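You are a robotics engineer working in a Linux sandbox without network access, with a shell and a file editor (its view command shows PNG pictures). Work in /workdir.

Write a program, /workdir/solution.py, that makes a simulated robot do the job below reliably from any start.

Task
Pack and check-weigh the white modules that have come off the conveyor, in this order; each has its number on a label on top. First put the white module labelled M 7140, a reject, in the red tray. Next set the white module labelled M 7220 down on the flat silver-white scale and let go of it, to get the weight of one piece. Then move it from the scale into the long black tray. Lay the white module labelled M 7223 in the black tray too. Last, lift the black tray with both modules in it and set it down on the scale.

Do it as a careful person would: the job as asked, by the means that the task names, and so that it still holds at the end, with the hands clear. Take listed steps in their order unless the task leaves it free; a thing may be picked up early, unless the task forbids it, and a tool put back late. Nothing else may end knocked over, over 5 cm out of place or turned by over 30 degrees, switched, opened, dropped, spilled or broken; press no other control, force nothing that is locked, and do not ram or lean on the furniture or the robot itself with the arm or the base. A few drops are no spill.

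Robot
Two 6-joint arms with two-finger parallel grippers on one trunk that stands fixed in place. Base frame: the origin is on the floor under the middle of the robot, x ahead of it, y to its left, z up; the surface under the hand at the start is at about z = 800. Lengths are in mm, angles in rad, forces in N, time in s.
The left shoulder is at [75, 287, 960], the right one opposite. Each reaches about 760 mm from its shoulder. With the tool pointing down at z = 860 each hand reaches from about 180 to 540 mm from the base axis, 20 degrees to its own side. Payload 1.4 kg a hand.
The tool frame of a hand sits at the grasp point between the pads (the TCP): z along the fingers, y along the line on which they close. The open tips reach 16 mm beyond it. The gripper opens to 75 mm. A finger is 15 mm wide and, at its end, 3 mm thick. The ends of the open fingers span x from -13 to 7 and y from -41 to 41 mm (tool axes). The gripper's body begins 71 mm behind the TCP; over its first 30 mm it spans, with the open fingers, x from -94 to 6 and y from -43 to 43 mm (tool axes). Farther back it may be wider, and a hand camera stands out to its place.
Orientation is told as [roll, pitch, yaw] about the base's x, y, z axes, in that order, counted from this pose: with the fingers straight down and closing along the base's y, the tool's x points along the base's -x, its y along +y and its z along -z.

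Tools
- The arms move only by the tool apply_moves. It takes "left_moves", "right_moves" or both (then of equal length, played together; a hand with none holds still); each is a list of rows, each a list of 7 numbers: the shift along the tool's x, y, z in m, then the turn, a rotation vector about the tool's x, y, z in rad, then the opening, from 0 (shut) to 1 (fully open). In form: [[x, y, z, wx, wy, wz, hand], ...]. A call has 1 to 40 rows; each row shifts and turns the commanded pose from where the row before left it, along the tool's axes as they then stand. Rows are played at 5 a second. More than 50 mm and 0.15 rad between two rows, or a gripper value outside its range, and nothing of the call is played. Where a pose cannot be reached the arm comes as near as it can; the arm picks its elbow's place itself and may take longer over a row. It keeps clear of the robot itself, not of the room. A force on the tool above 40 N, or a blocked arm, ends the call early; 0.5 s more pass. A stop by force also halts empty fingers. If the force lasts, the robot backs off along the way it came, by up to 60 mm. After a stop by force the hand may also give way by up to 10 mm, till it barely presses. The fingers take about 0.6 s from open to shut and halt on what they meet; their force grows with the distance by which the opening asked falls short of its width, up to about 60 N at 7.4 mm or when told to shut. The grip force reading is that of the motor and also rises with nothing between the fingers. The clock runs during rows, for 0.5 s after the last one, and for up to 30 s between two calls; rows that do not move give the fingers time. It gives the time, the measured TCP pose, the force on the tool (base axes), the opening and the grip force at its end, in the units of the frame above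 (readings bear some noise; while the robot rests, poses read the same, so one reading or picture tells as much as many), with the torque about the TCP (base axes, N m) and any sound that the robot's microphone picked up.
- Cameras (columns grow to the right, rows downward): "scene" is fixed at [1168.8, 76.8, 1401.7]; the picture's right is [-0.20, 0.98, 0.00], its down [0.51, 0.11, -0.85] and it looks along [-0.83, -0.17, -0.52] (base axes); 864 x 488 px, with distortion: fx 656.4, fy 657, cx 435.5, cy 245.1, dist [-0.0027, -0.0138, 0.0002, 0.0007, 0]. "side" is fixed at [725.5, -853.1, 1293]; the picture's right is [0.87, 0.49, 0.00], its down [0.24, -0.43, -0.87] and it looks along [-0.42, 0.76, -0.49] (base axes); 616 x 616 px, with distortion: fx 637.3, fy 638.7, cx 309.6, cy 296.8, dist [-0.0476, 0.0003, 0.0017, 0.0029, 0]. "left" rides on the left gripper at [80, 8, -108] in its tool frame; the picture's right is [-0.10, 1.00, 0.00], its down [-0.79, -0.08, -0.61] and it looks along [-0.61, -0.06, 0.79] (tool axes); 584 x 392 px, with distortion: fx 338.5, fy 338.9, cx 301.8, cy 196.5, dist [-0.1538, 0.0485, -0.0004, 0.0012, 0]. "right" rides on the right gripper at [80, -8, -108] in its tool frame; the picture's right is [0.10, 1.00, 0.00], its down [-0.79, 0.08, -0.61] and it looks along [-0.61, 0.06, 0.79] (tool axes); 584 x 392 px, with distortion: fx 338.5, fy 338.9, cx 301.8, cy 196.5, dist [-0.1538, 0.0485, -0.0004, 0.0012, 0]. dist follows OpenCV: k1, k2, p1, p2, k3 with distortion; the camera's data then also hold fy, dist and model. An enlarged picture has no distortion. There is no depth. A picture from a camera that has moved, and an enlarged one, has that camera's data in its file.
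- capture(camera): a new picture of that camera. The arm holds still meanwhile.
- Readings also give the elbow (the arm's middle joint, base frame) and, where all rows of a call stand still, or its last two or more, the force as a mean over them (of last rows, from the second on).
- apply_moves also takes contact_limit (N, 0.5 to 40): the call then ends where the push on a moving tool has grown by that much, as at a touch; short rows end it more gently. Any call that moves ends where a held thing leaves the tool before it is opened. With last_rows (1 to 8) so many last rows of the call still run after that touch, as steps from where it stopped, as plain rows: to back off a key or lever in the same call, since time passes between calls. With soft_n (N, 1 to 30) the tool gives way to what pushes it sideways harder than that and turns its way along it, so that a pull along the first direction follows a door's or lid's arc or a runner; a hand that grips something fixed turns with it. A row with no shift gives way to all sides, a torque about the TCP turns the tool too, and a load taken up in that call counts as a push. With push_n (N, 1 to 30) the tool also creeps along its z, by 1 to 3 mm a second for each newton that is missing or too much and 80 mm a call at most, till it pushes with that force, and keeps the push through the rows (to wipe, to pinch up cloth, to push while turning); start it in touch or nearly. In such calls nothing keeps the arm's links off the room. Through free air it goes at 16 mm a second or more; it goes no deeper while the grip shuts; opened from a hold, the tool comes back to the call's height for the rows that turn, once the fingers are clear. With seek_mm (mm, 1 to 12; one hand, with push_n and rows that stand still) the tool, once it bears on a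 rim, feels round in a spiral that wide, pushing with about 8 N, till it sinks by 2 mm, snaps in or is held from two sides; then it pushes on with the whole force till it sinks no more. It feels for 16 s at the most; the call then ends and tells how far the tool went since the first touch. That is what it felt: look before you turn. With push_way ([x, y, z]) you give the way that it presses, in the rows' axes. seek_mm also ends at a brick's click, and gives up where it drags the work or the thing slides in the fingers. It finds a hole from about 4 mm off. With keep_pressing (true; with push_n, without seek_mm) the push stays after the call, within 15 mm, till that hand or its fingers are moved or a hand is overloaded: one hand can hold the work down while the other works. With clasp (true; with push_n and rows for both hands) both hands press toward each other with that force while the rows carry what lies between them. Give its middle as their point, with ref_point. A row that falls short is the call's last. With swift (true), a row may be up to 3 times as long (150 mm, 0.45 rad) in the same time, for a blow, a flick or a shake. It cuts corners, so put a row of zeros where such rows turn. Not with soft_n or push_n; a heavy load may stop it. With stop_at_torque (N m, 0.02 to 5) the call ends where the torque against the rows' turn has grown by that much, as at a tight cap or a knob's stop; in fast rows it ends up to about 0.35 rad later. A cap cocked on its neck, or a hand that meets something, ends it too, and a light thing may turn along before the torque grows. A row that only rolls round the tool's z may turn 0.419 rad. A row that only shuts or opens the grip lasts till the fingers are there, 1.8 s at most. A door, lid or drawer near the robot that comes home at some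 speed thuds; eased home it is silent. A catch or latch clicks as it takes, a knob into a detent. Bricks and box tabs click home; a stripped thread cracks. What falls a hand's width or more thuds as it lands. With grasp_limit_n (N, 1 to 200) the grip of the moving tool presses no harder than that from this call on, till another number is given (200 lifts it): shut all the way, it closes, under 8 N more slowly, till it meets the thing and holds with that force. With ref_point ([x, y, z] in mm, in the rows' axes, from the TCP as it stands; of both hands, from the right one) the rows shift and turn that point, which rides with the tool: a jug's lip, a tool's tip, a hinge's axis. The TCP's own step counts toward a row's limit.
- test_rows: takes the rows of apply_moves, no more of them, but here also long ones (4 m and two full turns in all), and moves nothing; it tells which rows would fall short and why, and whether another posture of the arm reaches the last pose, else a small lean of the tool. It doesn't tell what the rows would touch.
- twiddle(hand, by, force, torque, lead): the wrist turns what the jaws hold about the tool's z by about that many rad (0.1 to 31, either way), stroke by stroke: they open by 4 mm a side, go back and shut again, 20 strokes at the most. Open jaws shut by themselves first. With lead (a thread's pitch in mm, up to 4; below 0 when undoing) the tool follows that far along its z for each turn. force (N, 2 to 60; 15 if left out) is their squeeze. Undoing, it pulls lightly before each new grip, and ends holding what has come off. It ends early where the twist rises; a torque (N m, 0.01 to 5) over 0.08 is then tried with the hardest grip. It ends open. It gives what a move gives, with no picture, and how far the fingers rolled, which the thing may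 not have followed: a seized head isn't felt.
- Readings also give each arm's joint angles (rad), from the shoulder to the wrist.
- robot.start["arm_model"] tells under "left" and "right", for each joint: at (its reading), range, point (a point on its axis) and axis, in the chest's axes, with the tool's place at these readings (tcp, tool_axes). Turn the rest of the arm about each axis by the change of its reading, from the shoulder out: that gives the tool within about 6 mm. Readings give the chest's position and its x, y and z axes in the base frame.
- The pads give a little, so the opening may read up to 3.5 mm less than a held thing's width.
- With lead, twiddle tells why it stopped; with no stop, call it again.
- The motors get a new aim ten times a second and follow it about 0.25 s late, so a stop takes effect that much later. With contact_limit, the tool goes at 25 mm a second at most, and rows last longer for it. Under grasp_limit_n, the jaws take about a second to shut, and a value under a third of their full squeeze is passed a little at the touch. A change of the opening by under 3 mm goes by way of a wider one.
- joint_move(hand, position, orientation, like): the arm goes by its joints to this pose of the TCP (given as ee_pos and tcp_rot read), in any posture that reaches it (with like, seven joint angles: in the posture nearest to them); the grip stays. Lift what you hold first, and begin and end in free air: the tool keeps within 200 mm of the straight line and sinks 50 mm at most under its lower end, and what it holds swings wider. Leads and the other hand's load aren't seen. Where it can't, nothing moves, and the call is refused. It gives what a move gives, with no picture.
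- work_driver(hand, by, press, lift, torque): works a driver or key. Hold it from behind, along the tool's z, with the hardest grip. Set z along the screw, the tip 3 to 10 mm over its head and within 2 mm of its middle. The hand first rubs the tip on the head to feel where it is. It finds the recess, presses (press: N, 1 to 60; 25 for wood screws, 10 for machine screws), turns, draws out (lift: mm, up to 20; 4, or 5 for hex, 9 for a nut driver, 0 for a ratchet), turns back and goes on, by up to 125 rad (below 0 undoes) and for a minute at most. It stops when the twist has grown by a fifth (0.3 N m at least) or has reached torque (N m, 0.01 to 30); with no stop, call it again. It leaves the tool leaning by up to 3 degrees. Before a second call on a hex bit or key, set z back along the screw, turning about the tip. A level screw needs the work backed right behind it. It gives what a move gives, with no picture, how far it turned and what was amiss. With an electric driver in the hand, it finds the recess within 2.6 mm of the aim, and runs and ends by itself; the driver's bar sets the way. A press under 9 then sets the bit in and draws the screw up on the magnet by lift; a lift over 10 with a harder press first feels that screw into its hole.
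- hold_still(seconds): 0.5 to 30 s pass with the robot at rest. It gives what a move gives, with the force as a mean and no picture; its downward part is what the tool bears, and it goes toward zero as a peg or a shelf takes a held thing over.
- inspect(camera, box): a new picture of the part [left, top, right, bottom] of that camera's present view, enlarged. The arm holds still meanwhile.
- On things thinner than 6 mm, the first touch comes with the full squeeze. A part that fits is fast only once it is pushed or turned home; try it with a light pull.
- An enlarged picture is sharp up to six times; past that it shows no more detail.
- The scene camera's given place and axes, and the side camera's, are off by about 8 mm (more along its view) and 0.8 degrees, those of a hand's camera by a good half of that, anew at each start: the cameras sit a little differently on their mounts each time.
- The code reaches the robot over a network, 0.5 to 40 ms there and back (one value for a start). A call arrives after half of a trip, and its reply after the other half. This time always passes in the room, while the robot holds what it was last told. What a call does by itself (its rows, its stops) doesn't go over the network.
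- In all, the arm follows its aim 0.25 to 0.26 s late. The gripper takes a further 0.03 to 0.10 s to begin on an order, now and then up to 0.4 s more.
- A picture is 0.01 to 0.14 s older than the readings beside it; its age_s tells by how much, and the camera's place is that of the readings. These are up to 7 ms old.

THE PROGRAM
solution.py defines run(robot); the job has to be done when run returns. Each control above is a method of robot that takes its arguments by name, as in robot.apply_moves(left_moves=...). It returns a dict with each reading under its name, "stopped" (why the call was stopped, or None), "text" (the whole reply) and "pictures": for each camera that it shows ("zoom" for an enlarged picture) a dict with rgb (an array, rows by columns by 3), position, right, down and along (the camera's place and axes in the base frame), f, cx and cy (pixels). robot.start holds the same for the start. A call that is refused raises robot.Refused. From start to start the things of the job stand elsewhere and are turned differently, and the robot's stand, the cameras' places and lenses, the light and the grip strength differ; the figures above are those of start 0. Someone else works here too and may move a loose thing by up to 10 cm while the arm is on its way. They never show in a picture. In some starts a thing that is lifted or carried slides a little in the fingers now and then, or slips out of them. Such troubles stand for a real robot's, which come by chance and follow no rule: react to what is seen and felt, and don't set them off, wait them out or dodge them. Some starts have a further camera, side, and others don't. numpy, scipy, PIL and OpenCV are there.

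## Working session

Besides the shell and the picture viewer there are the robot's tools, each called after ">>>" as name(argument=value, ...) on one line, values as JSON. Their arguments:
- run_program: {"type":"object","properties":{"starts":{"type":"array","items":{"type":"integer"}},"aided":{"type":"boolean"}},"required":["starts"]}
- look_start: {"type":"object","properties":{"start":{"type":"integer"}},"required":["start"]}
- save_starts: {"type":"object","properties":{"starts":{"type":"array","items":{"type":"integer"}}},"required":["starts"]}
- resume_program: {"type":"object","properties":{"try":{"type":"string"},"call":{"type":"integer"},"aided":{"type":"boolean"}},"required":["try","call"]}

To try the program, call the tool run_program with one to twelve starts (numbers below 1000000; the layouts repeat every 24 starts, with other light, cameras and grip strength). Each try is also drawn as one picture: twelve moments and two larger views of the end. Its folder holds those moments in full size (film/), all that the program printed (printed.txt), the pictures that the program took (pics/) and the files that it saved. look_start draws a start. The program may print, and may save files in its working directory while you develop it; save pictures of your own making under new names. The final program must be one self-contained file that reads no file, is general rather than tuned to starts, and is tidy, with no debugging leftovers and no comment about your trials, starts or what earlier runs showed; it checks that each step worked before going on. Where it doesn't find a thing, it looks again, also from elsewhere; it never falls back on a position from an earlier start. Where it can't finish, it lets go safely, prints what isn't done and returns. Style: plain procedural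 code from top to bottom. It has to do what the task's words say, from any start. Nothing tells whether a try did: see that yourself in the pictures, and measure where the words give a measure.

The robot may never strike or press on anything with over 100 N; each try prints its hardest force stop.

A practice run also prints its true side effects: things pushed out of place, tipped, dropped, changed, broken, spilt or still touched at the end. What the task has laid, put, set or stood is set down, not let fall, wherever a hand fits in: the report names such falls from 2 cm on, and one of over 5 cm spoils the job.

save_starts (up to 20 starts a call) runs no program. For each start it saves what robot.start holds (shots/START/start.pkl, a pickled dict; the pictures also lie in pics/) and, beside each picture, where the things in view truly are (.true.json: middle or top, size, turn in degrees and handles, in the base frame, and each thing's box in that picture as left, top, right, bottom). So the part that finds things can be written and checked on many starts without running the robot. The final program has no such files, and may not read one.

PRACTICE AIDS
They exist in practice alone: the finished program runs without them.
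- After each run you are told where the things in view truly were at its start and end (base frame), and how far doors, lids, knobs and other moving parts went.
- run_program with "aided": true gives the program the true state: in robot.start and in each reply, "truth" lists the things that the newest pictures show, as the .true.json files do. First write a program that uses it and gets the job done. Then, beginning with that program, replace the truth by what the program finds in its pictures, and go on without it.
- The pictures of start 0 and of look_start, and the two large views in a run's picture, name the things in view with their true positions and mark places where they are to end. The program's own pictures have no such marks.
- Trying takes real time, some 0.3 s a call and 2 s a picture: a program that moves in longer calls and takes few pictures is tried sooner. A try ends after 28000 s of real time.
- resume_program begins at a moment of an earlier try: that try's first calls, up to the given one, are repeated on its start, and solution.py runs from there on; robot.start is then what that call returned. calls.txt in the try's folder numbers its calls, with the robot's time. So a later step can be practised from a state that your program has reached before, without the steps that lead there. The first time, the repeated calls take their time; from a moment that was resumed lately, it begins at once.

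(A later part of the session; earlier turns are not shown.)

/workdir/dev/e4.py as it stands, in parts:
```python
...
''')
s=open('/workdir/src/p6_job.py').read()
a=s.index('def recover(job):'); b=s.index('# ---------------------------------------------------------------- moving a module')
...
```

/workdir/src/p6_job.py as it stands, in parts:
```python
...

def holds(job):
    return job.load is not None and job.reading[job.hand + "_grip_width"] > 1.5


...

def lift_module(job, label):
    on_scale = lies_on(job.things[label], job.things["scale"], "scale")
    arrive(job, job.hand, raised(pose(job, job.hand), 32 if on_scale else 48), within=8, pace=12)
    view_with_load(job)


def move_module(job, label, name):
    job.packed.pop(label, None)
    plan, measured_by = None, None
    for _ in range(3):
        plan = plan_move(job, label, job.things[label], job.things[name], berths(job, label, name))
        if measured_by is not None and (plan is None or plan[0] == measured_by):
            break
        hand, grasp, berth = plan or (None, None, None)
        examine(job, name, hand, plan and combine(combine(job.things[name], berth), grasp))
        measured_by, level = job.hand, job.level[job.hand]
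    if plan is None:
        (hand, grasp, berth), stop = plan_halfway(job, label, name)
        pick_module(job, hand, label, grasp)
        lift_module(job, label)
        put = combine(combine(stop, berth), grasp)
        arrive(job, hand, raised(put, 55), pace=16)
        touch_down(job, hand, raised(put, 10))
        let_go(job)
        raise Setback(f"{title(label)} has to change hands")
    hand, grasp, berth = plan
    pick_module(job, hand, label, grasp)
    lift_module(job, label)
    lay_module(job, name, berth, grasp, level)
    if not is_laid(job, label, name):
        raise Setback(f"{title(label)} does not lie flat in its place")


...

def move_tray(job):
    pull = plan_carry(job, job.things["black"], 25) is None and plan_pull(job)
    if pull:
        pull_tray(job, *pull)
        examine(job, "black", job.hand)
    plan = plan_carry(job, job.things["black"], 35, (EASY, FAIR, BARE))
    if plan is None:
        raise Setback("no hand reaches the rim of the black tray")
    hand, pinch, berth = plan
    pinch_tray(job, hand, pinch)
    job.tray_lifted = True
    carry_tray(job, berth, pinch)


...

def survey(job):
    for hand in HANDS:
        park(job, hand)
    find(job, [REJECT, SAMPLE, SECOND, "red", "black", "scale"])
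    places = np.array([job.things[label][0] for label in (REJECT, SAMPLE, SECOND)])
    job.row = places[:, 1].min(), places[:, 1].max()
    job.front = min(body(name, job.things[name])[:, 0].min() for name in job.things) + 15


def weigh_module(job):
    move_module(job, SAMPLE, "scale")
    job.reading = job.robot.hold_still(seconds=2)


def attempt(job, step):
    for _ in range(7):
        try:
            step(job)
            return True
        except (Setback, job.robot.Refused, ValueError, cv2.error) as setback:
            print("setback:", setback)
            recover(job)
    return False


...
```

```bash
cd /workdir && python3 - <<'EOF'
p='src/p6_job.py'
s=open(p).read()
def sub(old,new):
    global s
    assert s.count(old)==1,(old,s.count(old))
    s=s.replace(old,new)
sub('def holds(job):\n','def holds(job):\n    """Whether the load is still between the fingers."""\n')
sub('def lift_module(job, label):\n','def lift_module(job, label):\n    """Raise the module clear of the rims and see that it came along."""\n')
sub('def move_module(job, label, name):\n','def move_module(job, label, name):\n    """Measure a tray or the scale, bring a module there and see that it lies as it should."""\n')
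sub('def move_tray(job):\n','def move_tray(job):\n    """Bring the black tray within easy reach if need be, take it and set it on the scale."""\n')
sub('def survey(job):\n','def survey(job):\n    """With the hands out of the way, find everything that the job needs."""\n')
sub('def weigh_module(job):\n','def weigh_module(job):\n    """Leave the sample on the scale, untouched, till the reading has settled."""\n')
sub('def attempt(job, step):\n','def attempt(job, step):\n    """Do a step, beginning it anew after each setback, and tell whether it got done."""\n')
open(p,'w').write(s)
EOF
sh mk.sh final && wc -l solution.py && awk 'length>120' solution.py | wc -l && python3 -m pyflakes solution.py 2>&1 | head; grep -n -i -E "debug|truth|open\(|imwrite|pickle|start [0-9]|trial|TODO" solution.py; rm -rf src_021; cp -r src src_021; cp solution.py final_021.py; tail -5 solution.py
```

```text
1453 solution.py
0
python3.13: No module named pyflakes
    while steps and attempt(job, steps[0][1]):
        print("done:", steps.pop(0)[0])
    attempt(job, lambda job: park(job, job.hand))
    for words, _ in steps:
        print("NOT done:", words)
```

>>> run_program(starts=[120,122,123,125,127,129,131,133,135,137,141,142], aided=false)

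```text
start 120: the program ran to its end; ended at 391 s after 228 calls; force stops 0; side effects: none; picture: runs/021_start120/film.png
truly, at the start (base frame, mm): radio module middle [376.0, -161.0, 815.0], turned 169.0 degrees; red reject tray top [434.0, -403.0, 804.0], turned -54.0 degrees; radio module middle [405.0, 103.0, 815.0], turned -121.0 degrees; kitchen scale pan top [448.0, 264.0, 818.0], turned -90.0 degrees; black parts tray top [566.0, -34.0, 804.0], turned 100.0 degrees; radio module middle [390.0, -38.0, 815.0], turned 158.0 degrees; parts tray middle [566.0, -34.0, 811.0], turned 100.0 degrees; kitchen scale tare button middle [344.0, 209.0, 819.0], slid to -0.0 (shut 0.0, open 2.0); kitchen scale middle [430.0, 264.0, 809.0], turned -90.0 degrees; reject tray middle [434.0, -403.0, 812.0], turned -54.0 degrees; firmware button middle [635.0, -345.0, 833.0], slid to -0.0 (shut 0.0, open 4.0)
truly, at the end (base frame, mm): radio module middle [430.0, -403.0, 819.0], turned 126.0 degrees; red reject tray top [434.0, -403.0, 804.0], turned -54.0 degrees; radio module middle [443.0, 349.0, 837.0], turned -177.0 degrees; kitchen scale pan top [448.0, 264.0, 818.0], turned -90.0 degrees; black parts tray top [457.0, 268.0, 822.0], turned 91.0 degrees; radio module middle [449.0, 200.0, 837.0], turned -176.0 degrees; parts tray middle [457.0, 268.0, 829.0], turned 91.0 degrees; kitchen scale tare button middle [344.0, 209.0, 819.0], slid to -0.0 (shut 0.0, open 2.0); reject tray middle [434.0, -403.0, 812.0], turned -54.0 degrees; kitchen scale middle [430.0, 264.0, 809.0], turned -90.0 degrees; belt direction switch middle [628.0, 350.0, 886.0], turned to -25.0 degrees (shut -25.0, open 25.0); belt stop button middle [640.0, 410.0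, 868.0], slid to -0.0 (shut 0.0, open 4.0); belt start button middle [640.0, 465.0, 868.0], slid to -0.0 (shut 0.0, open 4.0); firmware button middle [635.0, -345.0, 833.0], slid to -0.0 (shut 0.0, open 4.0); main switch middle [645.0, 535.0, 874.0], turned to 90.0 degrees (shut 0.0, open 90.0)
truly, parts that move: kitchen scale tare button slides from 0 (shut) to 2 (open) mm: -0 at the start, -0 to -0 on the way, -0 at the end; firmware button slides from 0 (shut) to 4 (open) mm: -0 at the start, -0 to -0 on the way, -0 at the end; belt direction switch turns from -25 (shut) to 25 (open) degrees: -25 at the start, -25 to -25 on the way, -25 at the end; belt stop button slides from 0 (shut) to 4 (open) mm: -0 at the start, -0 to -0 on the way, -0 at the end; belt start button slides from 0 (shut) to 4 (open) mm: -0 at the start, -0 to -0 on the way, -0 at the end; main switch turns from 0 (shut) to 90 (open) degrees: 90 at the start, 90 to 90 on the way, 90 at the end; test button slides from 0 (shut) to 4 (open) mm: -0 at the start, -0 to -0 on the way, -0 at the end; lid a lever turns from -25 (shut) to 25 (open) degrees: 25 at the start, 25 to 25 on the way, 25 at the end
done: find the modules, the trays and the scale
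setback: module M 7140 was not where it had been
done: put M 7140 in the red tray
done: weigh M 7220
done: lay M 7220 in the black tray
done: lay M 7223 in the black tray
done: set the black tray on the scale

start 122: the program ran to its end; ended at 400 s after 232 calls; force stops 0; side effects: none; picture: runs/021_start122/film.png
truly, at the start (base frame, mm): radio module middle [420.0, -273.0, 815.0], turned -5.0 degrees; red reject tray top [564.0, -292.0, 804.0], turned -90.0 degrees; radio module middle [384.0, 103.0, 815.0], turned 90.0 degrees; kitchen scale pan top [498.0, 300.0, 818.0], turned -90.0 degrees; black parts tray top [603.0, -31.0, 804.0], turned 91.0 degrees; radio module middle [447.0, -32.0, 815.0], turned -102.0 degrees; parts tray middle [603.0, -31.0, 811.0], turned 91.0 degrees; kitchen scale tare button middle [394.0, 245.0, 819.0], slid to -0.0 (shut 0.0, open 2.0); kitchen scale middle [480.0, 300.0, 809.0], turned -90.0 degrees; reject tray middle [564.0, -292.0, 812.0], turned -90.0 degrees; belt direction switch middle [678.0, 350.0, 886.0], turned to -25.0 degrees (shut -25.0, open 25.0)
truly, at the end (base frame, mm): radio module middle [560.0, -293.0, 819.0], turned 0.0 degrees; red reject tray top [564.0, -292.0, 804.0], turned -90.0 degrees; radio module middle [491.0, 377.0, 837.0], turned -176.0 degrees; kitchen scale pan top [498.0, 300.0, 818.0], turned -90.0 degrees; black parts tray top [502.0, 298.0, 822.0], turned 95.0 degrees; radio module middle [509.0, 224.0, 837.0], turned -175.0 degrees; parts tray middle [502.0, 298.0, 829.0], turned 95.0 degrees; kitchen scale tare button middle [394.0, 245.0, 819.0], slid to -0.0 (shut 0.0, open 2.0); kitchen scale middle [480.0, 300.0, 809.0], turned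 -90.0 degrees; reject tray middle [564.0, -292.0, 812.0], turned -90.0 degrees; belt direction switch middle [678.0, 350.0, 886.0], turned to -25.0 degrees (shut -25.0, open 25.0)
truly, parts that move: kitchen scale tare button slides from 0 (shut) to 2 (open) mm: -0 at the start, -0 to -0 on the way, -0 at the end; belt direction switch turns from -25 (shut) to 25 (open) degrees: -25 at the start, -25 to -25 on the way, -25 at the end; firmware button slides from 0 (shut) to 4 (open) mm: -0 at the start, -0 to -0 on the way, -0 at the end; test button slides from 0 (shut) to 4 (open) mm: -0 at the start, -0 to -0 on the way, -0 at the end; belt stop button slides from 0 (shut) to 4 (open) mm: -0 at the start, -0 to -0 on the way, -0 at the end; belt start button slides from 0 (shut) to 4 (open) mm: -0 at the start, -0 to -0 on the way, -0 at the end; main switch turns from 0 (shut) to 90 (open) degrees: 90 at the start, 90 to 90 on the way, 90 at the end; shuttle switch turns from -25 (shut) to 25 (open) degrees: -25 at the start, -25 to -25 on the way, -25 at the end
done: find the modules, the trays and the scale
done: put M 7140 in the red tray
done: weigh M 7220
done: lay M 7220 in the black tray
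done: lay M 7223 in the black tray
done: set the black tray on the scale

start 123: the program ran to its end; ended at 482 s after 304 calls; force stops 0; side effects: none; picture: runs/021_start123/film.png
truly, at the start (base frame, mm): radio module middle [441.0, -256.0, 815.0], turned -109.0 degrees; red reject tray top [608.0, -273.0, 804.0], turned -94.0 degrees; radio module middle [488.0, 122.0, 815.0], turned 16.0 degrees; kitchen scale pan top [548.0, 305.0, 818.0], turned -90.0 degrees; black parts tray top [630.0, 5.0, 804.0], turned -90.0 degrees; radio module middle [494.0, -76.0, 815.0], turned -16.0 degrees; parts tray middle [630.0, 5.0, 811.0], turned -90.0 degrees; kitchen scale tare button middle [444.0, 250.0, 819.0], slid to -0.0 (shut 0.0, open 2.0); kitchen scale middle [530.0, 305.0, 809.0], turned -90.0 degrees; reject tray middle [608.0, -273.0, 812.0], turned -94.0 degrees
truly, at the end (base frame, mm): radio module middle [602.0, -274.0, 819.0], turned 176.0 degrees; red reject tray top [608.0, -273.0, 804.0], turned -94.0 degrees; radio module middle [568.0, 377.0, 837.0], turned 0.0 degrees; kitchen scale pan top [548.0, 305.0, 818.0], turned -90.0 degrees; black parts tray top [560.0, 298.0, 822.0], turned -91.0 degrees; radio module middle [567.0, 238.0, 837.0], turned 1.0 degrees; parts tray middle [560.0, 298.0, 829.0], turned -91.0 degrees; kitchen scale tare button middle [444.0, 250.0, 819.0], slid to -0.0 (shut 0.0, open 2.0); kitchen scale middle [530.0, 305.0, 809.0], turned -90.0 degrees; reject tray middle [608.0, -273.0, 812.0], turned -94.0 degrees
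truly, parts that move: kitchen scale tare button slides from 0 (shut) to 2 (open) mm: -0 at the start, -0 to -0 on the way, -0 at the end; firmware button slides from 0 (shut) to 4 (open) mm: -0 at the start, -0 to -0 on the way, -0 at the end; test button slides from 0 (shut) to 4 (open) mm: -0 at the start, -0 to -0 on the way, -0 at the end; belt direction switch turns from -25 (shut) to 25 (open) degrees: -25 at the start, -25 to -25 on the way, -25 at the end; belt stop button slides from 0 (shut) to 4 (open) mm: -0 at the start, -0 to -0 on the way, -0 at the end; belt start button slides from 0 (shut) to 4 (open) mm: -0 at the start, -0 to -0 on the way, -0 at the end; shuttle switch turns from -25 (shut) to 25 (open) degrees: -25 at the start, -25 to -25 on the way, -25 at the end; main switch turns from 0 (shut) to 90 (open) degrees: 90 at the start, 90 to 90 on the way, 90 at the end
done: find the modules, the trays and the scale
setback: the fingers did not get round module M 7140
done: put M 7140 in the red tray
done: weigh M 7220
done: lay M 7220 in the black tray
done: lay M 7223 in the black tray
done: set the black tray on the scale

start 125: the program ran to its end; ended at 456 s after 264 calls; force stops 0; side effects: none; picture: runs/021_start125/film.png
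truly, at the start (base frame, mm): radio module middle [440.0, -209.0, 815.0], turned -80.0 degrees; red reject tray top [527.0, -367.0, 804.0], turned 16.0 degrees; radio module middle [432.0, 112.0, 815.0], turned 109.0 degrees; kitchen scale pan top [525.0, 280.0, 818.0], turned -90.0 degrees; black parts tray top [643.0, -25.0, 804.0], turned -69.0 degrees; radio module middle [435.0, -18.0, 815.0], turned -100.0 degrees; parts tray middle [643.0, -25.0, 811.0], turned -69.0 degrees; kitchen scale tare button middle [421.0, 225.0, 819.0], slid to -0.0 (shut 0.0, open 2.0); reject tray middle [527.0, -367.0, 812.0], turned 16.0 degrees; kitchen scale middle [507.0, 280.0, 809.0], turned -90.0 degrees
truly, at the end (base frame, mm): radio module middle [526.0, -369.0, 819.0], turned -164.0 degrees; red reject tray top [527.0, -367.0, 804.0], turned 16.0 degrees; radio module middle [521.0, 348.0, 837.0], turned -179.0 degrees; kitchen scale pan top [525.0, 280.0, 818.0], turned -90.0 degrees; black parts tray top [535.0, 280.0, 822.0], turned -89.0 degrees; radio module middle [528.0, 185.0, 837.0], turned -179.0 degrees; parts tray middle [535.0, 280.0, 829.0], turned -89.0 degrees; kitchen scale tare button middle [421.0, 225.0, 819.0], slid to -0.0 (shut 0.0, open 2.0); kitchen scale middle [507.0, 280.0, 809.0], turned -90.0 degrees; reject tray middle [527.0, -367.0, 812.0], turned 16.0 degrees
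truly, parts that move: kitchen scale tare button slides from 0 (shut) to 2 (open) mm: -0 at the start, -0 to -0 on the way, -0 at the end; firmware button slides from 0 (shut) to 4 (open) mm: -0 at the start, -0 to -0 on the way, -0 at the end; belt direction switch turns from -25 (shut) to 25 (open) degrees: -25 at the start, -25 to -25 on the way, -25 at the end; belt stop button slides from 0 (shut) to 4 (open) mm: -0 at the start, -0 to -0 on the way, -0 at the end; belt start button slides from 0 (shut) to 4 (open) mm: -0 at the start, -0 to -0 on the way, -0 at the end; main switch turns from 0 (shut) to 90 (open) degrees: 90 at the start, 90 to 90 on the way, 90 at the end; shuttle switch turns from -25 (shut) to 25 (open) degrees: -25 at the start, -25 to -25 on the way, -25 at the end; reset button slides from 0 (shut) to 4 (open) mm: -0 at the start, -0 to -0 on the way, -0 at the end
done: find the modules, the trays and the scale
done: put M 7140 in the red tray
done: weigh M 7220
done: lay M 7220 in the black tray
done: lay M 7223 in the black tray
done: set the black tray on the scale

start 127: the program ran to its end; ended at 374 s after 214 calls; force stops 0; side effects: none; picture: runs/021_start127/film.png
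truly, at the start (base frame, mm): radio module middle [391.0, -163.0, 815.0], turned 98.0 degrees; red reject tray top [510.0, -153.0, 804.0], turned -90.0 degrees; radio module middle [341.0, 210.0, 815.0], turned -77.0 degrees; kitchen scale pan top [448.0, 407.0, 818.0], turned -90.0 degrees; black parts tray top [563.0, 100.0, 804.0], turned 99.0 degrees; radio module middle [395.0, 30.0, 815.0], turned 34.0 degrees; parts tray middle [563.0, 100.0, 811.0], turned 99.0 degrees; kitchen scale tare button middle [344.0, 352.0, 819.0], slid to -0.0 (shut 0.0, open 2.0); reject tray middle [510.0, -153.0, 812.0], turned -90.0 degrees; kitchen scale middle [430.0, 407.0, 809.0], turned -90.0 degrees; belt direction switch middle [628.0, 300.0, 886.0], turned to -25.0 degrees (shut -25.0, open 25.0); belt stop button middle [640.0, 360.0, 868.0], slid to -0.0 (shut 0.0, open 4.0); belt start button middle [640.0, 415.0, 868.0], slid to -0.0 (shut 0.0, open 4.0); shuttle switch middle [703.0, 300.0, 886.0], turned to -25.0 degrees (shut -25.0, open 25.0); reset button middle [712.0, 360.0, 868.0], slid to -0.0 (shut 0.0, open 4.0); main switch middle [645.0, 485.0, 874.0], turned to 90.0 degrees (shut 0.0, open 90.0)
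truly, at the end (base frame, mm): radio module middle [510.0, -154.0, 819.0], turned 0.0 degrees; red reject tray top [510.0, -153.0, 804.0], turned -90.0 degrees; radio module middle [456.0, 491.0, 837.0], turned 0.0 degrees; kitchen scale pan top [448.0, 407.0, 818.0], turned -90.0 degrees; black parts tray top [460.0, 416.0, 822.0], turned 90.0 degrees; radio module middle [456.0, 338.0, 837.0], turned 0.0 degrees; parts tray middle [460.0, 416.0, 829.0], turned 90.0 degrees; kitchen scale tare button middle [344.0, 352.0, 819.0], slid to -0.0 (shut 0.0, open 2.0); kitchen scale middle [430.0, 407.0, 809.0], turned -90.0 degrees; belt direction switch middle [628.0, 300.0, 886.0], turned to -25.0 degrees (shut -25.0, open 25.0); reject tray middle [510.0, -153.0, 812.0], turned -90.0 degrees; belt stop button middle [640.0, 360.0, 868.0], slid to -0.0 (shut 0.0, open 4.0); belt start button middle [640.0, 415.0, 868.0], slid to -0.0 (shut 0.0, open 4.0); main switch middle [645.0, 485.0, 874.0], turned to 90.0 degrees (shut 0.0, open 90.0); firmware button middle [635.0, -395.0, 833.0], slid to -0.0 (shut 0.0, open 4.0)
truly, parts that move: kitchen scale tare button slides from 0 (shut) to 2 (open) mm: -0 at the start, -0 to -0 on the way, -0 at the end; belt direction switch turns from -25 (shut) to 25 (open) degrees: -25 at the start, -25 to -25 on the way, -25 at the end; belt stop button slides from 0 (shut) to 4 (open) mm: -0 at the start, -0 to -0 on the way, -0 at the end; belt start button slides from 0 (shut) to 4 (open) mm: -0 at the start, -0 to -0 on the way, -0 at the end; shuttle switch turns from -25 (shut) to 25 (open) degrees: -25 at the start, -25 to -25 on the way, -25 at the end; reset button slides from 0 (shut) to 4 (open) mm: -0 at the start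, -0 to -0 on the way, -0 at the end; main switch turns from 0 (shut) to 90 (open) degrees: 90 at the start, 90 to 90 on the way, 90 at the end; firmware button slides from 0 (shut) to 4 (open) mm: -0 at the start, -0 to -0 on the way, -0 at the end
done: find the modules, the trays and the scale
done: put M 7140 in the red tray
done: weigh M 7220
done: lay M 7220 in the black tray
done: lay M 7223 in the black tray
done: set the black tray on the scale

start 129: the program ran to its end; ended at 451 s after 253 calls; force stops 0; side effects: none; picture: runs/021_start129/film.png
truly, at the start (base frame, mm): radio module middle [422.0, -287.0, 815.0], turned 110.0 degrees; red reject tray top [561.0, -317.0, 804.0], turned 83.0 degrees; radio module middle [391.0, 96.0, 815.0], turned 79.0 degrees; kitchen scale pan top [498.0, 269.0, 818.0], turned -90.0 degrees; black parts tray top [608.0, -31.0, 804.0], turned -90.0 degrees; radio module middle [431.0, -37.0, 815.0], turned 64.0 degrees; parts tray middle [608.0, -31.0, 811.0], turned -90.0 degrees; kitchen scale tare button middle [394.0, 214.0, 819.0], slid to -0.0 (shut 0.0, open 2.0); kitchen scale middle [480.0, 269.0, 809.0], turned -90.0 degrees; reject tray middle [561.0, -317.0, 812.0], turned 83.0 degrees
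truly, at the end (base frame, mm): radio module middle [557.0, -320.0, 819.0], turned 173.0 degrees; red reject tray top [561.0, -320.0, 804.0], turned 83.0 degrees; radio module middle [509.0, 339.0, 837.0], turned 180.0 degrees; kitchen scale pan top [498.0, 269.0, 818.0], turned -90.0 degrees; black parts tray top [507.0, 263.0, 822.0], turned -89.0 degrees; radio module middle [515.0, 190.0, 837.0], turned 1.0 degrees; parts tray middle [507.0, 263.0, 829.0], turned -89.0 degrees; kitchen scale tare button middle [394.0, 214.0, 819.0], slid to -0.0 (shut 0.0, open 2.0); kitchen scale middle [480.0, 269.0, 809.0], turned -90.0 degrees; reject tray middle [561.0, -320.0, 812.0], turned 83.0 degrees; belt direction switch middle [678.0, 350.0, 886.0], turned to -25.0 degrees (shut -25.0, open 25.0)
truly, parts that move: kitchen scale tare button slides from 0 (shut) to 2 (open) mm: -0 at the start, -0 to -0 on the way, -0 at the end; belt direction switch turns from -25 (shut) to 25 (open) degrees: -25 at the start, -25 to -25 on the way, -25 at the end; firmware button slides from 0 (shut) to 4 (open) mm: -0 at the start, -0 to -0 on the way, -0 at the end; test button slides from 0 (shut) to 4 (open) mm: -0 at the start, -0 to -0 on the way, -0 at the end; lid a lever turns from -25 (shut) to 25 (open) degrees: 25 at the start, 25 to 25 on the way, 25 at the end; belt stop button slides from 0 (shut) to 4 (open) mm: -0 at the start, -0 to -0 on the way, -0 at the end; belt start button slides from 0 (shut) to 4 (open) mm: -0 at the start, -0 to -0 on the way, -0 at the end; reset button slides from 0 (shut) to 4 (open) mm: -0 at the start, -0 to -0 on the way, -0 at the end
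done: find the modules, the trays and the scale
done: put M 7140 in the red tray
done: weigh M 7220
done: lay M 7220 in the black tray
done: lay M 7223 in the black tray
done: set the black tray on the scale

start 131: the program ran to its end; ended at 383 s after 227 calls; force stops 0; side effects: none; picture: runs/021_start131/film.png
truly, at the start (base frame, mm): radio module middle [399.0, -128.0, 815.0], turned 86.0 degrees; red reject tray top [513.0, -294.0, 804.0], turned 3.0 degrees; radio module middle [397.0, 148.0, 815.0], turned -170.0 degrees; kitchen scale pan top [466.0, 330.0, 818.0], turned -90.0 degrees; black parts tray top [548.0, 30.0, 804.0], turned -90.0 degrees; radio module middle [416.0, 22.0, 815.0], turned -80.0 degrees; parts tray middle [548.0, 30.0, 811.0], turned -90.0 degrees; kitchen scale tare button middle [362.0, 275.0, 819.0], slid to -0.0 (shut 0.0, open 2.0); kitchen scale middle [448.0, 330.0, 809.0], turned -90.0 degrees; reject tray middle [513.0, -294.0, 812.0], turned 3.0 degrees; belt direction switch middle [678.0, 300.0, 886.0], turned to -25.0 degrees (shut -25.0, open 25.0)
truly, at the end (base frame, mm): radio module middle [508.0, -296.0, 819.0], turned 3.0 degrees; red reject tray top [513.0, -294.0, 804.0], turned 3.0 degrees; radio module middle [475.0, 408.0, 837.0], turned -179.0 degrees; kitchen scale pan top [466.0, 330.0, 818.0], turned -90.0 degrees; black parts tray top [479.0, 333.0, 822.0], turned -89.0 degrees; radio module middle [479.0, 254.0, 837.0], turned -179.0 degrees; parts tray middle [479.0, 333.0, 829.0], turned -89.0 degrees; kitchen scale tare button middle [362.0, 275.0, 819.0], slid to -0.0 (shut 0.0, open 2.0); kitchen scale middle [448.0, 330.0, 809.0], turned -90.0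 degrees; reject tray middle [513.0, -294.0, 812.0], turned 3.0 degrees; belt direction switch middle [678.0, 300.0, 886.0], turned to -25.0 degrees (shut -25.0, open 25.0)
truly, parts that move: kitchen scale tare button slides from 0 (shut) to 2 (open) mm: -0 at the start, -0 to -0 on the way, -0 at the end; belt direction switch turns from -25 (shut) to 25 (open) degrees: -25 at the start, -25 to -25 on the way, -25 at the end; firmware button slides from 0 (shut) to 4 (open) mm: -0 at the start, -0 to -0 on the way, -0 at the end; belt stop button slides from 0 (shut) to 4 (open) mm: -0 at the start, -0 to -0 on the way, -0 at the end; belt start button slides from 0 (shut) to 4 (open) mm: -0 at the start, -0 to -0 on the way, -0 at the end; main switch turns from 0 (shut) to 90 (open) degrees: 90 at the start, 90 to 90 on the way, 90 at the end; reset button slides from 0 (shut) to 4 (open) mm: -0 at the start, -0 to -0 on the way, -0 at the end; belt speed dial turns from 0 (shut) to 180 (open) degrees: 90 at the start, 90 to 90 on the way, 90 at the end
done: find the modules, the trays and the scale
done: put M 7140 in the red tray
done: weigh M 7220
done: lay M 7220 in the black tray
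done: lay M 7223 in the black tray
done: set the black tray on the scale

start 133: the program ran to its end; ended at 431 s after 241 calls; force stops 0; side effects: none; picture: runs/021_start133/film.png
truly, at the start (base frame, mm): radio module middle [418.0, -253.0, 815.0], turned 163.0 degrees; red reject tray top [453.0, -412.0, 804.0], turned -156.0 degrees; radio module middle [428.0, 42.0, 815.0], turned 156.0 degrees; kitchen scale pan top [498.0, 230.0, 818.0], turned -90.0 degrees; black parts tray top [634.0, -90.0, 804.0], turned 81.0 degrees; radio module middle [456.0, -115.0, 815.0], turned 95.0 degrees; parts tray middle [634.0, -90.0, 811.0], turned 81.0 degrees; kitchen scale tare button middle [394.0, 175.0, 819.0], slid to -0.0 (shut 0.0, open 2.0); reject tray middle [453.0, -412.0, 812.0], turned -156.0 degrees; kitchen scale middle [480.0, 230.0, 809.0], turned -90.0 degrees
truly, at the end (base frame, mm): radio module middle [450.0, -412.0, 819.0], turned -156.0 degrees; red reject tray top [453.0, -412.0, 804.0], turned -156.0 degrees; radio module middle [507.0, 302.0, 837.0], turned 178.0 degrees; kitchen scale pan top [498.0, 230.0, 818.0], turned -90.0 degrees; black parts tray top [510.0, 222.0, 822.0], turned 91.0 degrees; radio module middle [508.0, 149.0, 837.0], turned 1.0 degrees; parts tray middle [510.0, 222.0, 829.0], turned 91.0 degrees; reject tray middle [453.0, -412.0, 812.0], turned -156.0 degrees; kitchen scale tare button middle [394.0, 175.0, 819.0], slid to -0.0 (shut 0.0, open 2.0); kitchen scale middle [480.0, 230.0, 809.0], turned -90.0 degrees
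truly, parts that move: kitchen scale tare button slides from 0 (shut) to 2 (open) mm: -0 at the start, -0 to -0 on the way, -0 at the end; firmware button slides from 0 (shut) to 4 (open) mm: -0 at the start, -0 to -0 on the way, -0 at the end; test button slides from 0 (shut) to 4 (open) mm: -0 at the start, -0 to -0 on the way, -0 at the end; main switch turns from 0 (shut) to 90 (open) degrees: 90 at the start, 90 to 90 on the way, 90 at the end; belt start button slides from 0 (shut) to 4 (open) mm: -0 at the start, -0 to -0 on the way, -0 at the end; belt speed dial turns from 0 (shut) to 180 (open) degrees: 90 at the start, 90 to 90 on the way, 90 at the end; emergency stop button slides from 0 (shut) to 8 (open) mm: 0 at the start, 0 to 0 on the way, 0 at the end; belt direction switch turns from -25 (shut) to 25 (open) degrees: -25 at the start, -25 to -25 on the way, -25 at the end
done: find the modules, the trays and the scale
done: put M 7140 in the red tray
done: weigh M 7220
done: lay M 7220 in the black tray
done: lay M 7223 in the black tray
done: set the black tray on the scale

start 135: the program ran to its end; ended at 418 s after 248 calls; force stops 0; side effects: none; picture: runs/021_start135/film.png
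truly, at the start (base frame, mm): radio module middle [365.0, -324.0, 815.0], turned -6.0 degrees; red reject tray top [504.0, -350.0, 804.0], turned 177.0 degrees; radio module middle [378.0, 70.0, 815.0], turned -82.0 degrees; kitchen scale pan top [448.0, 224.0, 818.0], turned -90.0 degrees; black parts tray top [533.0, -107.0, 805.0], turned -99.0 degrees; radio module middle [378.0, -87.0, 815.0], turned 59.0 degrees; parts tray middle [533.0, -107.0, 812.0], turned -99.0 degrees; kitchen scale tare button middle [344.0, 169.0, 819.0], slid to -0.0 (shut 0.0, open 2.0); reject tray middle [504.0, -350.0, 812.0], turned 177.0 degrees; kitchen scale middle [430.0, 224.0, 809.0], turned -90.0 degrees; firmware button middle [635.0, -395.0, 833.0], slid to -0.0 (shut 0.0, open 4.0)
truly, at the end (base frame, mm): radio module middle [504.0, -351.0, 819.0], turned -3.0 degrees; red reject tray top [504.0, -350.0, 804.0], turned 177.0 degrees; radio module middle [455.0, 286.0, 837.0], turned -1.0 degrees; kitchen scale pan top [448.0, 224.0, 818.0], turned -90.0 degrees; black parts tray top [460.0, 210.0, 822.0], turned -91.0 degrees; radio module middle [455.0, 134.0, 837.0], turned 0.0 degrees; parts tray middle [460.0, 210.0, 829.0], turned -91.0 degrees; kitchen scale tare button middle [344.0, 169.0, 819.0], slid to -0.0 (shut 0.0, open 2.0); kitchen scale middle [430.0, 224.0, 809.0], turned -90.0 degrees; reject tray middle [504.0, -350.0, 812.0], turned 177.0 degrees; belt direction switch middle [628.0, 300.0, 886.0], turned to -25.0 degrees (shut -25.0, open 25.0); belt stop button middle [640.0, 360.0, 868.0], slid to -0.0 (shut 0.0, open 4.0); belt start button middle [640.0, 415.0, 868.0], slid to -0.0 (shut 0.0, open 4.0); main switch middle [645.0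, 485.0, 874.0], turned to 90.0 degrees (shut 0.0, open 90.0); firmware button middle [635.0, -395.0, 833.0], slid to -0.0 (shut 0.0, open 4.0)
truly, parts that move: kitchen scale tare button slides from 0 (shut) to 2 (open) mm: -0 at the start, -0 to -0 on the way, -0 at the end; firmware button slides from 0 (shut) to 4 (open) mm: -0 at the start, -0 to -0 on the way, -0 at the end; belt direction switch turns from -25 (shut) to 25 (open) degrees: -25 at the start, -25 to -25 on the way, -25 at the end; belt stop button slides from 0 (shut) to 4 (open) mm: -0 at the start, -0 to -0 on the way, -0 at the end; belt start button slides from 0 (shut) to 4 (open) mm: -0 at the start, -0 to -0 on the way, -0 at the end; main switch turns from 0 (shut) to 90 (open) degrees: 90 at the start, 90 to 90 on the way, 90 at the end; test button slides from 0 (shut) to 4 (open) mm: -0 at the start, -0 to -0 on the way, -0 at the end; shuttle switch turns from -25 (shut) to 25 (open) degrees: -25 at the start, -25 to -25 on the way, -25 at the end
done: find the modules, the trays and the scale
done: put M 7140 in the red tray
done: weigh M 7220
done: lay M 7220 in the black tray
done: lay M 7223 in the black tray
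done: set the black tray on the scale

start 137: the program ran to its end; ended at 398 s after 230 calls; force stops 0; side effects: none; picture: runs/021_start137/film.png
truly, at the start (base frame, mm): radio module middle [335.0, -200.0, 815.0], turned -80.0 degrees; red reject tray top [472.0, -377.0, 804.0], turned -31.0 degrees; radio module middle [339.0, 90.0, 815.0], turned -55.0 degrees; kitchen scale pan top [448.0, 291.0, 818.0], turned -90.0 degrees; black parts tray top [577.0, 7.0, 804.0], turned 79.0 degrees; radio module middle [388.0, -39.0, 815.0], turned 82.0 degrees; parts tray middle [577.0, 7.0, 811.0], turned 79.0 degrees; kitchen scale tare button middle [344.0, 236.0, 819.0], slid to -0.0 (shut 0.0, open 2.0); kitchen scale middle [430.0, 291.0, 809.0], turned -90.0 degrees; reject tray middle [472.0, -377.0, 812.0], turned -31.0 degrees; belt direction switch middle [628.0, 300.0, 886.0], turned to -25.0 degrees (shut -25.0, open 25.0); firmware button middle [635.0, -395.0, 833.0], slid to -0.0 (shut 0.0, open 4.0)
truly, at the end (base frame, mm): radio module middle [468.0, -378.0, 819.0], turned 149.0 degrees; red reject tray top [472.0, -377.0, 804.0], turned -31.0 degrees; radio module middle [452.0, 373.0, 837.0], turned 1.0 degrees; kitchen scale pan top [448.0, 291.0, 818.0], turned -90.0 degrees; black parts tray top [456.0, 295.0, 822.0], turned 91.0 degrees; radio module middle [454.0, 217.0, 837.0], turned 2.0 degrees; parts tray middle [456.0, 295.0, 829.0], turned 91.0 degrees; kitchen scale tare button middle [344.0, 236.0, 819.0], slid to -0.0 (shut 0.0, open 2.0); kitchen scale middle [430.0, 291.0, 809.0], turned -90.0 degrees; reject tray middle [472.0, -377.0, 812.0], turned -31.0 degrees; belt direction switch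 middle [628.0, 300.0, 886.0], turned to -25.0 degrees (shut -25.0, open 25.0); belt stop button middle [640.0, 360.0, 868.0], slid to -0.0 (shut 0.0, open 4.0); belt start button middle [640.0, 415.0, 868.0], slid to -0.0 (shut 0.0, open 4.0); firmware button middle [635.0, -395.0, 833.0], slid to -0.0 (shut 0.0, open 4.0); main switch middle [645.0, 485.0, 874.0], turned to 90.0 degrees (shut 0.0, open 90.0)
truly, parts that move: kitchen scale tare button slides from 0 (shut) to 2 (open) mm: -0 at the start, -0 to -0 on the way, -0 at the end; belt direction switch turns from -25 (shut) to 25 (open) degrees: -25 at the start, -25 to -25 on the way, -25 at the end; firmware button slides from 0 (shut) to 4 (open) mm: -0 at the start, -0 to -0 on the way, -0 at the end; belt stop button slides from 0 (shut) to 4 (open) mm: -0 at the start, -0 to -0 on the way, -0 at the end; belt start button slides from 0 (shut) to 4 (open) mm: -0 at the start, -0 to -0 on the way, -0 at the end; main switch turns from 0 (shut) to 90 (open) degrees: 90 at the start, 90 to 90 on the way, 90 at the end; test button slides from 0 (shut) to 4 (open) mm: -0 at the start, -0 to -0 on the way, -0 at the end; shuttle switch turns from -25 (shut) to 25 (open) degrees: -25 at the start, -25 to -25 on the way, -25 at the end
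done: find the modules, the trays and the scale
done: put M 7140 in the red tray
done: weigh M 7220
done: lay M 7220 in the black tray
done: lay M 7223 in the black tray
done: set the black tray on the scale

start 141: the program ran to its end; ended at 426 s after 244 calls; force stops 0; side effects: none; picture: runs/021_start141/film.png
truly, at the start (base frame, mm): radio module middle [484.0, -90.0, 815.0], turned -96.0 degrees; red reject tray top [593.0, -180.0, 804.0], turned 96.0 degrees; radio module middle [464.0, 206.0, 815.0], turned 105.0 degrees; kitchen scale pan top [548.0, 427.0, 818.0], turned -90.0 degrees; black parts tray top [651.0, 140.0, 804.0], turned 93.0 degrees; radio module middle [501.0, 69.0, 815.0], turned -81.0 degrees; parts tray middle [651.0, 140.0, 811.0], turned 93.0 degrees; kitchen scale tare button middle [444.0, 372.0, 819.0], slid to -0.0 (shut 0.0, open 2.0); kitchen scale middle [530.0, 427.0, 809.0], turned -90.0 degrees; reject tray middle [593.0, -180.0, 812.0], turned 96.0 degrees
truly, at the end (base frame, mm): radio module middle [587.0, -182.0, 819.0], turned -175.0 degrees; red reject tray top [592.0, -180.0, 804.0], turned 96.0 degrees; radio module middle [549.0, 504.0, 837.0], turned -179.0 degrees; kitchen scale pan top [548.0, 427.0, 818.0], turned -90.0 degrees; black parts tray top [556.0, 428.0, 822.0], turned 91.0 degrees; radio module middle [559.0, 349.0, 837.0], turned -1.0 degrees; parts tray middle [556.0, 428.0, 829.0], turned 91.0 degrees; kitchen scale tare button middle [444.0, 372.0, 819.0], slid to -0.0 (shut 0.0, open 2.0); kitchen scale middle [530.0, 427.0, 809.0], turned -90.0 degrees; reject tray middle [592.0, -180.0, 812.0], turned 96.0 degrees
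truly, parts that move: kitchen scale tare button slides from 0 (shut) to 2 (open) mm: -0 at the start, -0 to -0 on the way, -0 at the end; firmware button slides from 0 (shut) to 4 (open) mm: -0 at the start, -0 to -0 on the way, -0 at the end; belt direction switch turns from -25 (shut) to 25 (open) degrees: -25 at the start, -25 to -25 on the way, -25 at the end; belt stop button slides from 0 (shut) to 4 (open) mm: -0 at the start, -0 to -0 on the way, -0 at the end; belt start button slides from 0 (shut) to 4 (open) mm: -0 at the start, -0 to -0 on the way, -0 at the end; main switch turns from 0 (shut) to 90 (open) degrees: 90 at the start, 90 to 90 on the way, 90 at the end; shuttle switch turns from -25 (shut) to 25 (open) degrees: -25 at the start, -25 to -25 on the way, -25 at the end; belt speed dial turns from 0 (shut) to 180 (open) degrees: 90 at the start, 90 to 90 on the way, 90 at the end
done: find the modules, the trays and the scale
done: put M 7140 in the red tray
done: weigh M 7220
done: lay M 7220 in the black tray
setback: module M 7223 was not where it had been
done: lay M 7223 in the black tray
done: set the black tray on the scale

start 142: the program ran to its end; ended at 397 s after 226 calls; force stops 0; side effects: none; picture: runs/021_start142/film.png
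truly, at the start (base frame, mm): radio module middle [377.0, -190.0, 815.0], turned 120.0 degrees; red reject tray top [535.0, -194.0, 804.0], turned 177.0 degrees; radio module middle [393.0, 149.0, 815.0], turned 5.0 degrees; kitchen scale pan top [448.0, 356.0, 818.0], turned -90.0 degrees; black parts tray top [530.0, 56.0, 804.0], turned -90.0 degrees; radio module middle [390.0, 11.0, 815.0], turned 107.0 degrees; parts tray middle [530.0, 56.0, 811.0], turned -90.0 degrees; kitchen scale tare button middle [344.0, 301.0, 819.0], slid to -0.0 (shut 0.0, open 2.0); reject tray middle [535.0, -194.0, 812.0], turned 177.0 degrees; kitchen scale middle [430.0, 356.0, 809.0], turned -90.0 degrees; belt direction switch middle [628.0, 250.0, 886.0], turned to -25.0 degrees (shut -25.0, open 25.0); belt stop button middle [640.0, 310.0, 868.0], slid to -0.0 (shut 0.0, open 4.0); belt start button middle [640.0, 365.0, 868.0], slid to -0.0 (shut 0.0, open 4.0); shuttle switch middle [703.0, 250.0, 886.0], turned to -25.0 degrees (shut -25.0, open 25.0)
truly, at the end (base frame, mm): radio module middle [533.0, -194.0, 819.0], turned 177.0 degrees; red reject tray top [535.0, -194.0, 804.0], turned 177.0 degrees; radio module middle [447.0, 439.0, 837.0], turned 3.0 degrees; kitchen scale pan top [448.0, 356.0, 818.0], turned -90.0 degrees; black parts tray top [459.0, 364.0, 822.0], turned -89.0 degrees; radio module middle [452.0, 288.0, 837.0], turned 3.0 degrees; parts tray middle [459.0, 364.0, 829.0], turned -89.0 degrees; kitchen scale tare button middle [344.0, 301.0, 819.0], slid to -0.0 (shut 0.0, open 2.0); kitchen scale middle [430.0, 356.0, 809.0], turned -90.0 degrees; reject tray middle [535.0, -194.0, 812.0], turned 177.0 degrees; belt start button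 middle [640.0, 365.0, 868.0], slid to -0.0 (shut 0.0, open 4.0); belt direction switch middle [628.0, 250.0, 886.0], turned to -25.0 degrees (shut -25.0, open 25.0); belt stop button middle [640.0, 310.0, 868.0], slid to -0.0 (shut 0.0, open 4.0); main switch middle [645.0, 435.0, 874.0], turned to 90.0 degrees (shut 0.0, open 90.0); firmware button middle [635.0, -445.0, 833.0], slid to -0.0 (shut 0.0, open 4.0)
truly, parts that move: kitchen scale tare button slides from 0 (shut) to 2 (open) mm: -0 at the start, -0 to -0 on the way, -0 at the end; belt direction switch turns from -25 (shut) to 25 (open) degrees: -25 at the start, -25 to -25 on the way, -25 at the end; belt stop button slides from 0 (shut) to 4 (open) mm: -0 at the start, -0 to -0 on the way, -0 at the end; belt start button slides from 0 (shut) to 4 (open) mm: -0 at the start, -0 to -0 on the way, -0 at the end; shuttle switch turns from -25 (shut) to 25 (open) degrees: -25 at the start, -25 to -25 on the way, -25 at the end; main switch turns from 0 (shut) to 90 (open) degrees: 90 at the start, 90 to 90 on the way, 90 at the end; firmware button slides from 0 (shut) to 4 (open) mm: -0 at the start, -0 to -0 on the way, -0 at the end; belt speed dial turns from 0 (shut) to 180 (open) degrees: 90 at the start, 90 to 90 on the way, 90 at the end
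done: find the modules, the trays and the scale
done: put M 7140 in the red tray
done: weigh M 7220
done: lay M 7220 in the black tray
done: lay M 7223 in the black tray
done: set the black tray on the scale
```

```bash
cd /workdir && cmp solution.py final_021.py && echo same; ls runs/021_start123 runs/021_start123/film; ls runs/021_start123/pics | head -80; sed -n 1,75p runs/021_start123/calls.txt | cut -c1-200
```

```text
same
runs/021_start123:
calls.txt
film
film.png
pics
printed.txt
solution.py

runs/021_start123/film:
00_0s.png
01_20s.png
02_43s.png
03_69s.png
04_98s.png
05_132s.png
06_158s.png
07_198s.png
08_249s.png
09_311s.png
10_388s.png
11_482s.png
000_left.json
000_left.png
000_right.json
000_right.png
000_scene.json
000_scene.png
000_side.json
000_side.png
004_scene.json
004_scene.png
005_zoom.json
005_zoom.png
006_zoom.json
006_zoom.png
007_zoom.json
007_zoom.png
008_zoom.json
008_zoom.png
009_zoom.json
009_zoom.png
010_zoom.json
010_zoom.png
015_right.json
015_right.png
019_right.json
019_right.png
023_right.json
023_right.png
026_right.json
026_right.png
030_right.json
030_right.png
033_right.json
033_right.png
044_right.json
044_right.png
048_right.json
048_right.png
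052_right.json
052_right.png
059_right.json
059_right.png
065_right.json
065_right.png
069_right.json
069_right.png
073_right.json
073_right.png
089_right.json
089_right.png
094_left.json
094_left.png
099_left.json
099_left.png
102_left.json
102_left.png
106_left.json
106_left.png
109_left.json
109_left.png
113_left.json
113_left.png
116_left.json
116_left.png
123_left.json
123_left.png
129_left.json
129_left.png
133_left.json
133_left.png
147_left.json
147_left.png
153_left.json
153_left.png
156_left.json
156_left.png
160_left.json
160_left.png
163_left.json
163_left.png
1 4.6 s apply_moves
2 6.7 s apply_moves
3 6.7 s capture
4 7.8 s inspect
5 9.0 s inspect
6 9.6 s inspect
7 10.1 s inspect
8 11.3 s inspect
9 13.6 s inspect
10 18.4 s apply_moves
11 20.1 s hold_still
12 20.1 s capture
13 27.1 s apply_moves
14 28.8 s hold_still
15 28.8 s capture
16 30.8 s apply_moves
17 32.5 s hold_still
18 32.5 s capture
19 33.5 s apply_moves
20 35.2 s hold_still
21 35.2 s capture
22 36.3 s apply_moves
23 38.0 s hold_still
24 38.0 s capture
25 39.0 s apply_moves
26 40.8 s hold_still
27 40.8 s capture
28 43.0 s apply_moves
29 44.7 s apply_moves
30 45.8 s apply_moves
31 48.1 s apply_moves
32 54.4 s apply_moves
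33 55.1 s apply_moves
34 56.8 s hold_still
35 56.8 s capture
36 63.8 s apply_moves
37 65.5 s hold_still
38 65.5 s capture
39 67.4 s apply_moves
40 69.1 s hold_still
41 69.1 s capture
42 71.6 s apply_moves
43 73.1 s apply_moves
44 75.0 s apply_moves
45 75.9 s apply_moves
46 77.6 s hold_still
47 77.6 s capture
48 86.7 s apply_moves
49 88.0 s apply_moves
50 88.7 s apply_moves
51 90.4 s hold_still
52 90.4 s capture
53 93.1 s apply_moves
54 94.8 s hold_still
55 94.8 s capture
56 96.6 s apply_moves
57 98.3 s hold_still
58 98.3 s capture
59 100.1 s apply_moves
60 102.0 s apply_moves
61 102.9 s apply_moves
62 103.8 s apply_moves
63 104.7 s apply_moves
64 105.6 s apply_moves
65 106.5 s apply_moves
66 107.5 s apply_moves
67 108.3 s apply_moves
68 109.2 s apply_moves
69 110.8 s apply_moves
70 113.5 s apply_moves
71 115.2 s hold_still
72 115.2 s capture
73 120.6 s apply_moves
74 123.7 s apply_moves
75 125.4 s hold_still
```

View /workdir/runs/021_start123/film.png

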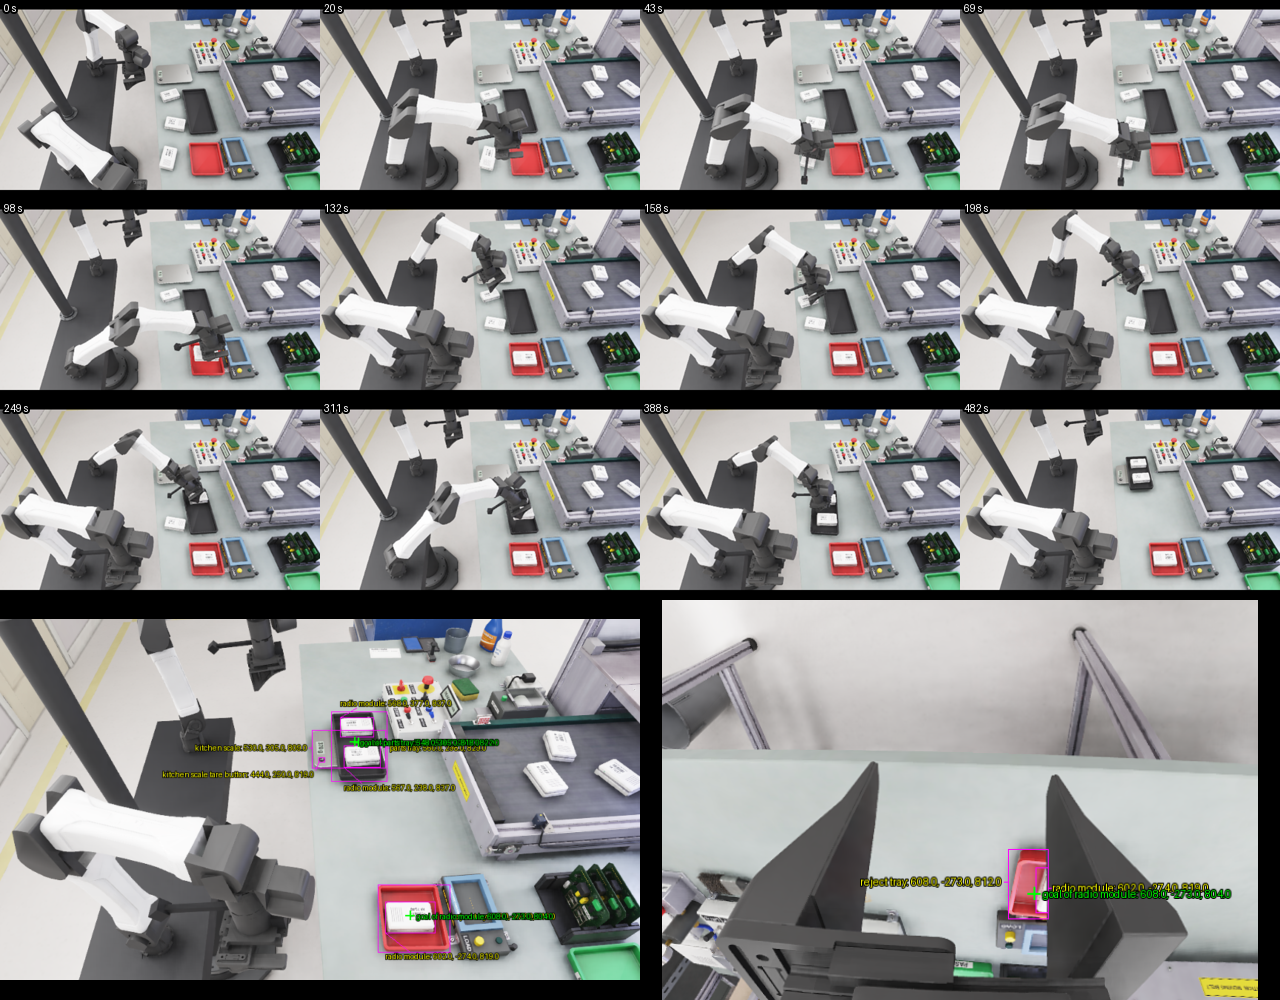

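```bash
cd /workdir && cat > /tmp/sheet.py <<'EOF'
import sys,glob,os
from PIL import Image,ImageDraw
out,cols,w=sys.argv[1],int(sys.argv[2]),int(sys.argv[3])
files=sys.argv[4:]
h=int(w*392/584)
rows=(len(files)+cols-1)//cols
S=Image.new('RGB',(cols*w,rows*h))
for k,f in enumerate(files):
    im=Image.open(f).convert('RGB'); im.thumbnail((w,h))
    d=ImageDraw.Draw(im); d.rectangle([0,0,170,12],fill='black'); d.text((2,0),f.split('/')[1][-3:]+' '+os.path.basename(f),fill='yellow')
    S.paste(im,((k%cols)*w,(k//cols)*h))
S.save(out)
EOF
R=runs/021_start123/pics
python3 /tmp/sheet.py pics/s123.png 3 430 $R/019_right.png $R/023_right.png $R/026_right.png $R/030_right.png $R/033_right.png $R/044_right.png $R/048_right.png $R/052_right.png $R/059_right.png
ls runs/021_start120/pics | grep png | head -36 | tr '\n' ' '; echo; ls runs/021_start141/pics | grep png | tr '\n' ' '; echo; cat runs/021_start123/pics/033_right.json | head -c 900
```

```text
000_left.png 000_right.png 000_scene.png 000_side.png 004_scene.png 005_zoom.png 006_zoom.png 007_zoom.png 008_zoom.png 009_zoom.png 010_zoom.png 015_right.png 020_right.png 024_right.png 027_scene.png 028_zoom.png 029_zoom.png 030_zoom.png 035_right.png 039_right.png 043_right.png 046_right.png 055_right.png 059_right.png 063_right.png 080_right.png 085_left.png 089_left.png 092_left.png 099_left.png 104_left.png 109_left.png 123_left.png 129_left.png 132_left.png 136_left.png 
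000_left.png 000_right.png 000_scene.png 000_side.png 004_scene.png 005_zoom.png 006_zoom.png 007_zoom.png 008_zoom.png 009_zoom.png 010_zoom.png 015_right.png 019_right.png 023_right.png 030_right.png 036_right.png 040_right.png 057_right.png 062_left.png 066_left.png 070_left.png 077_left.png 085_left.png 089_left.png 102_left.png 107_left.png 111_left.png 114_left.png 117_left.png 124_left.png 129_left.png 132_left.png 146_left.png 149_left.png 154_left.png 157_left.png 160_left.png 163_scene.png 164_zoom.png 165_zoom.png 169_left.png 173_left.png 176_left.png 179_left.png 186_left.png 192_left.png 196_left.png 215_left.png 220_left.png 223_left.png 228_left.png 232_left.png 247_left.png 252_left.png 266_left.png 271_left.png 275_left.png 279_left.png 
{"position": [424.1, -381.9, 916.6], "right": [-0.9889, 0.1156, -0.0931], "down": [-0.0295, 0.4623, 0.8862], "along": [0.1455, 0.8792, -0.4537], "f": 338.5, "cx": 301.8, "cy": 196.5, "fy": 338.9, "dist": [-0.1538, 0.0485, -0.0004, 0.0012, 0], "model": "radial", "age_s": 0.039}
```

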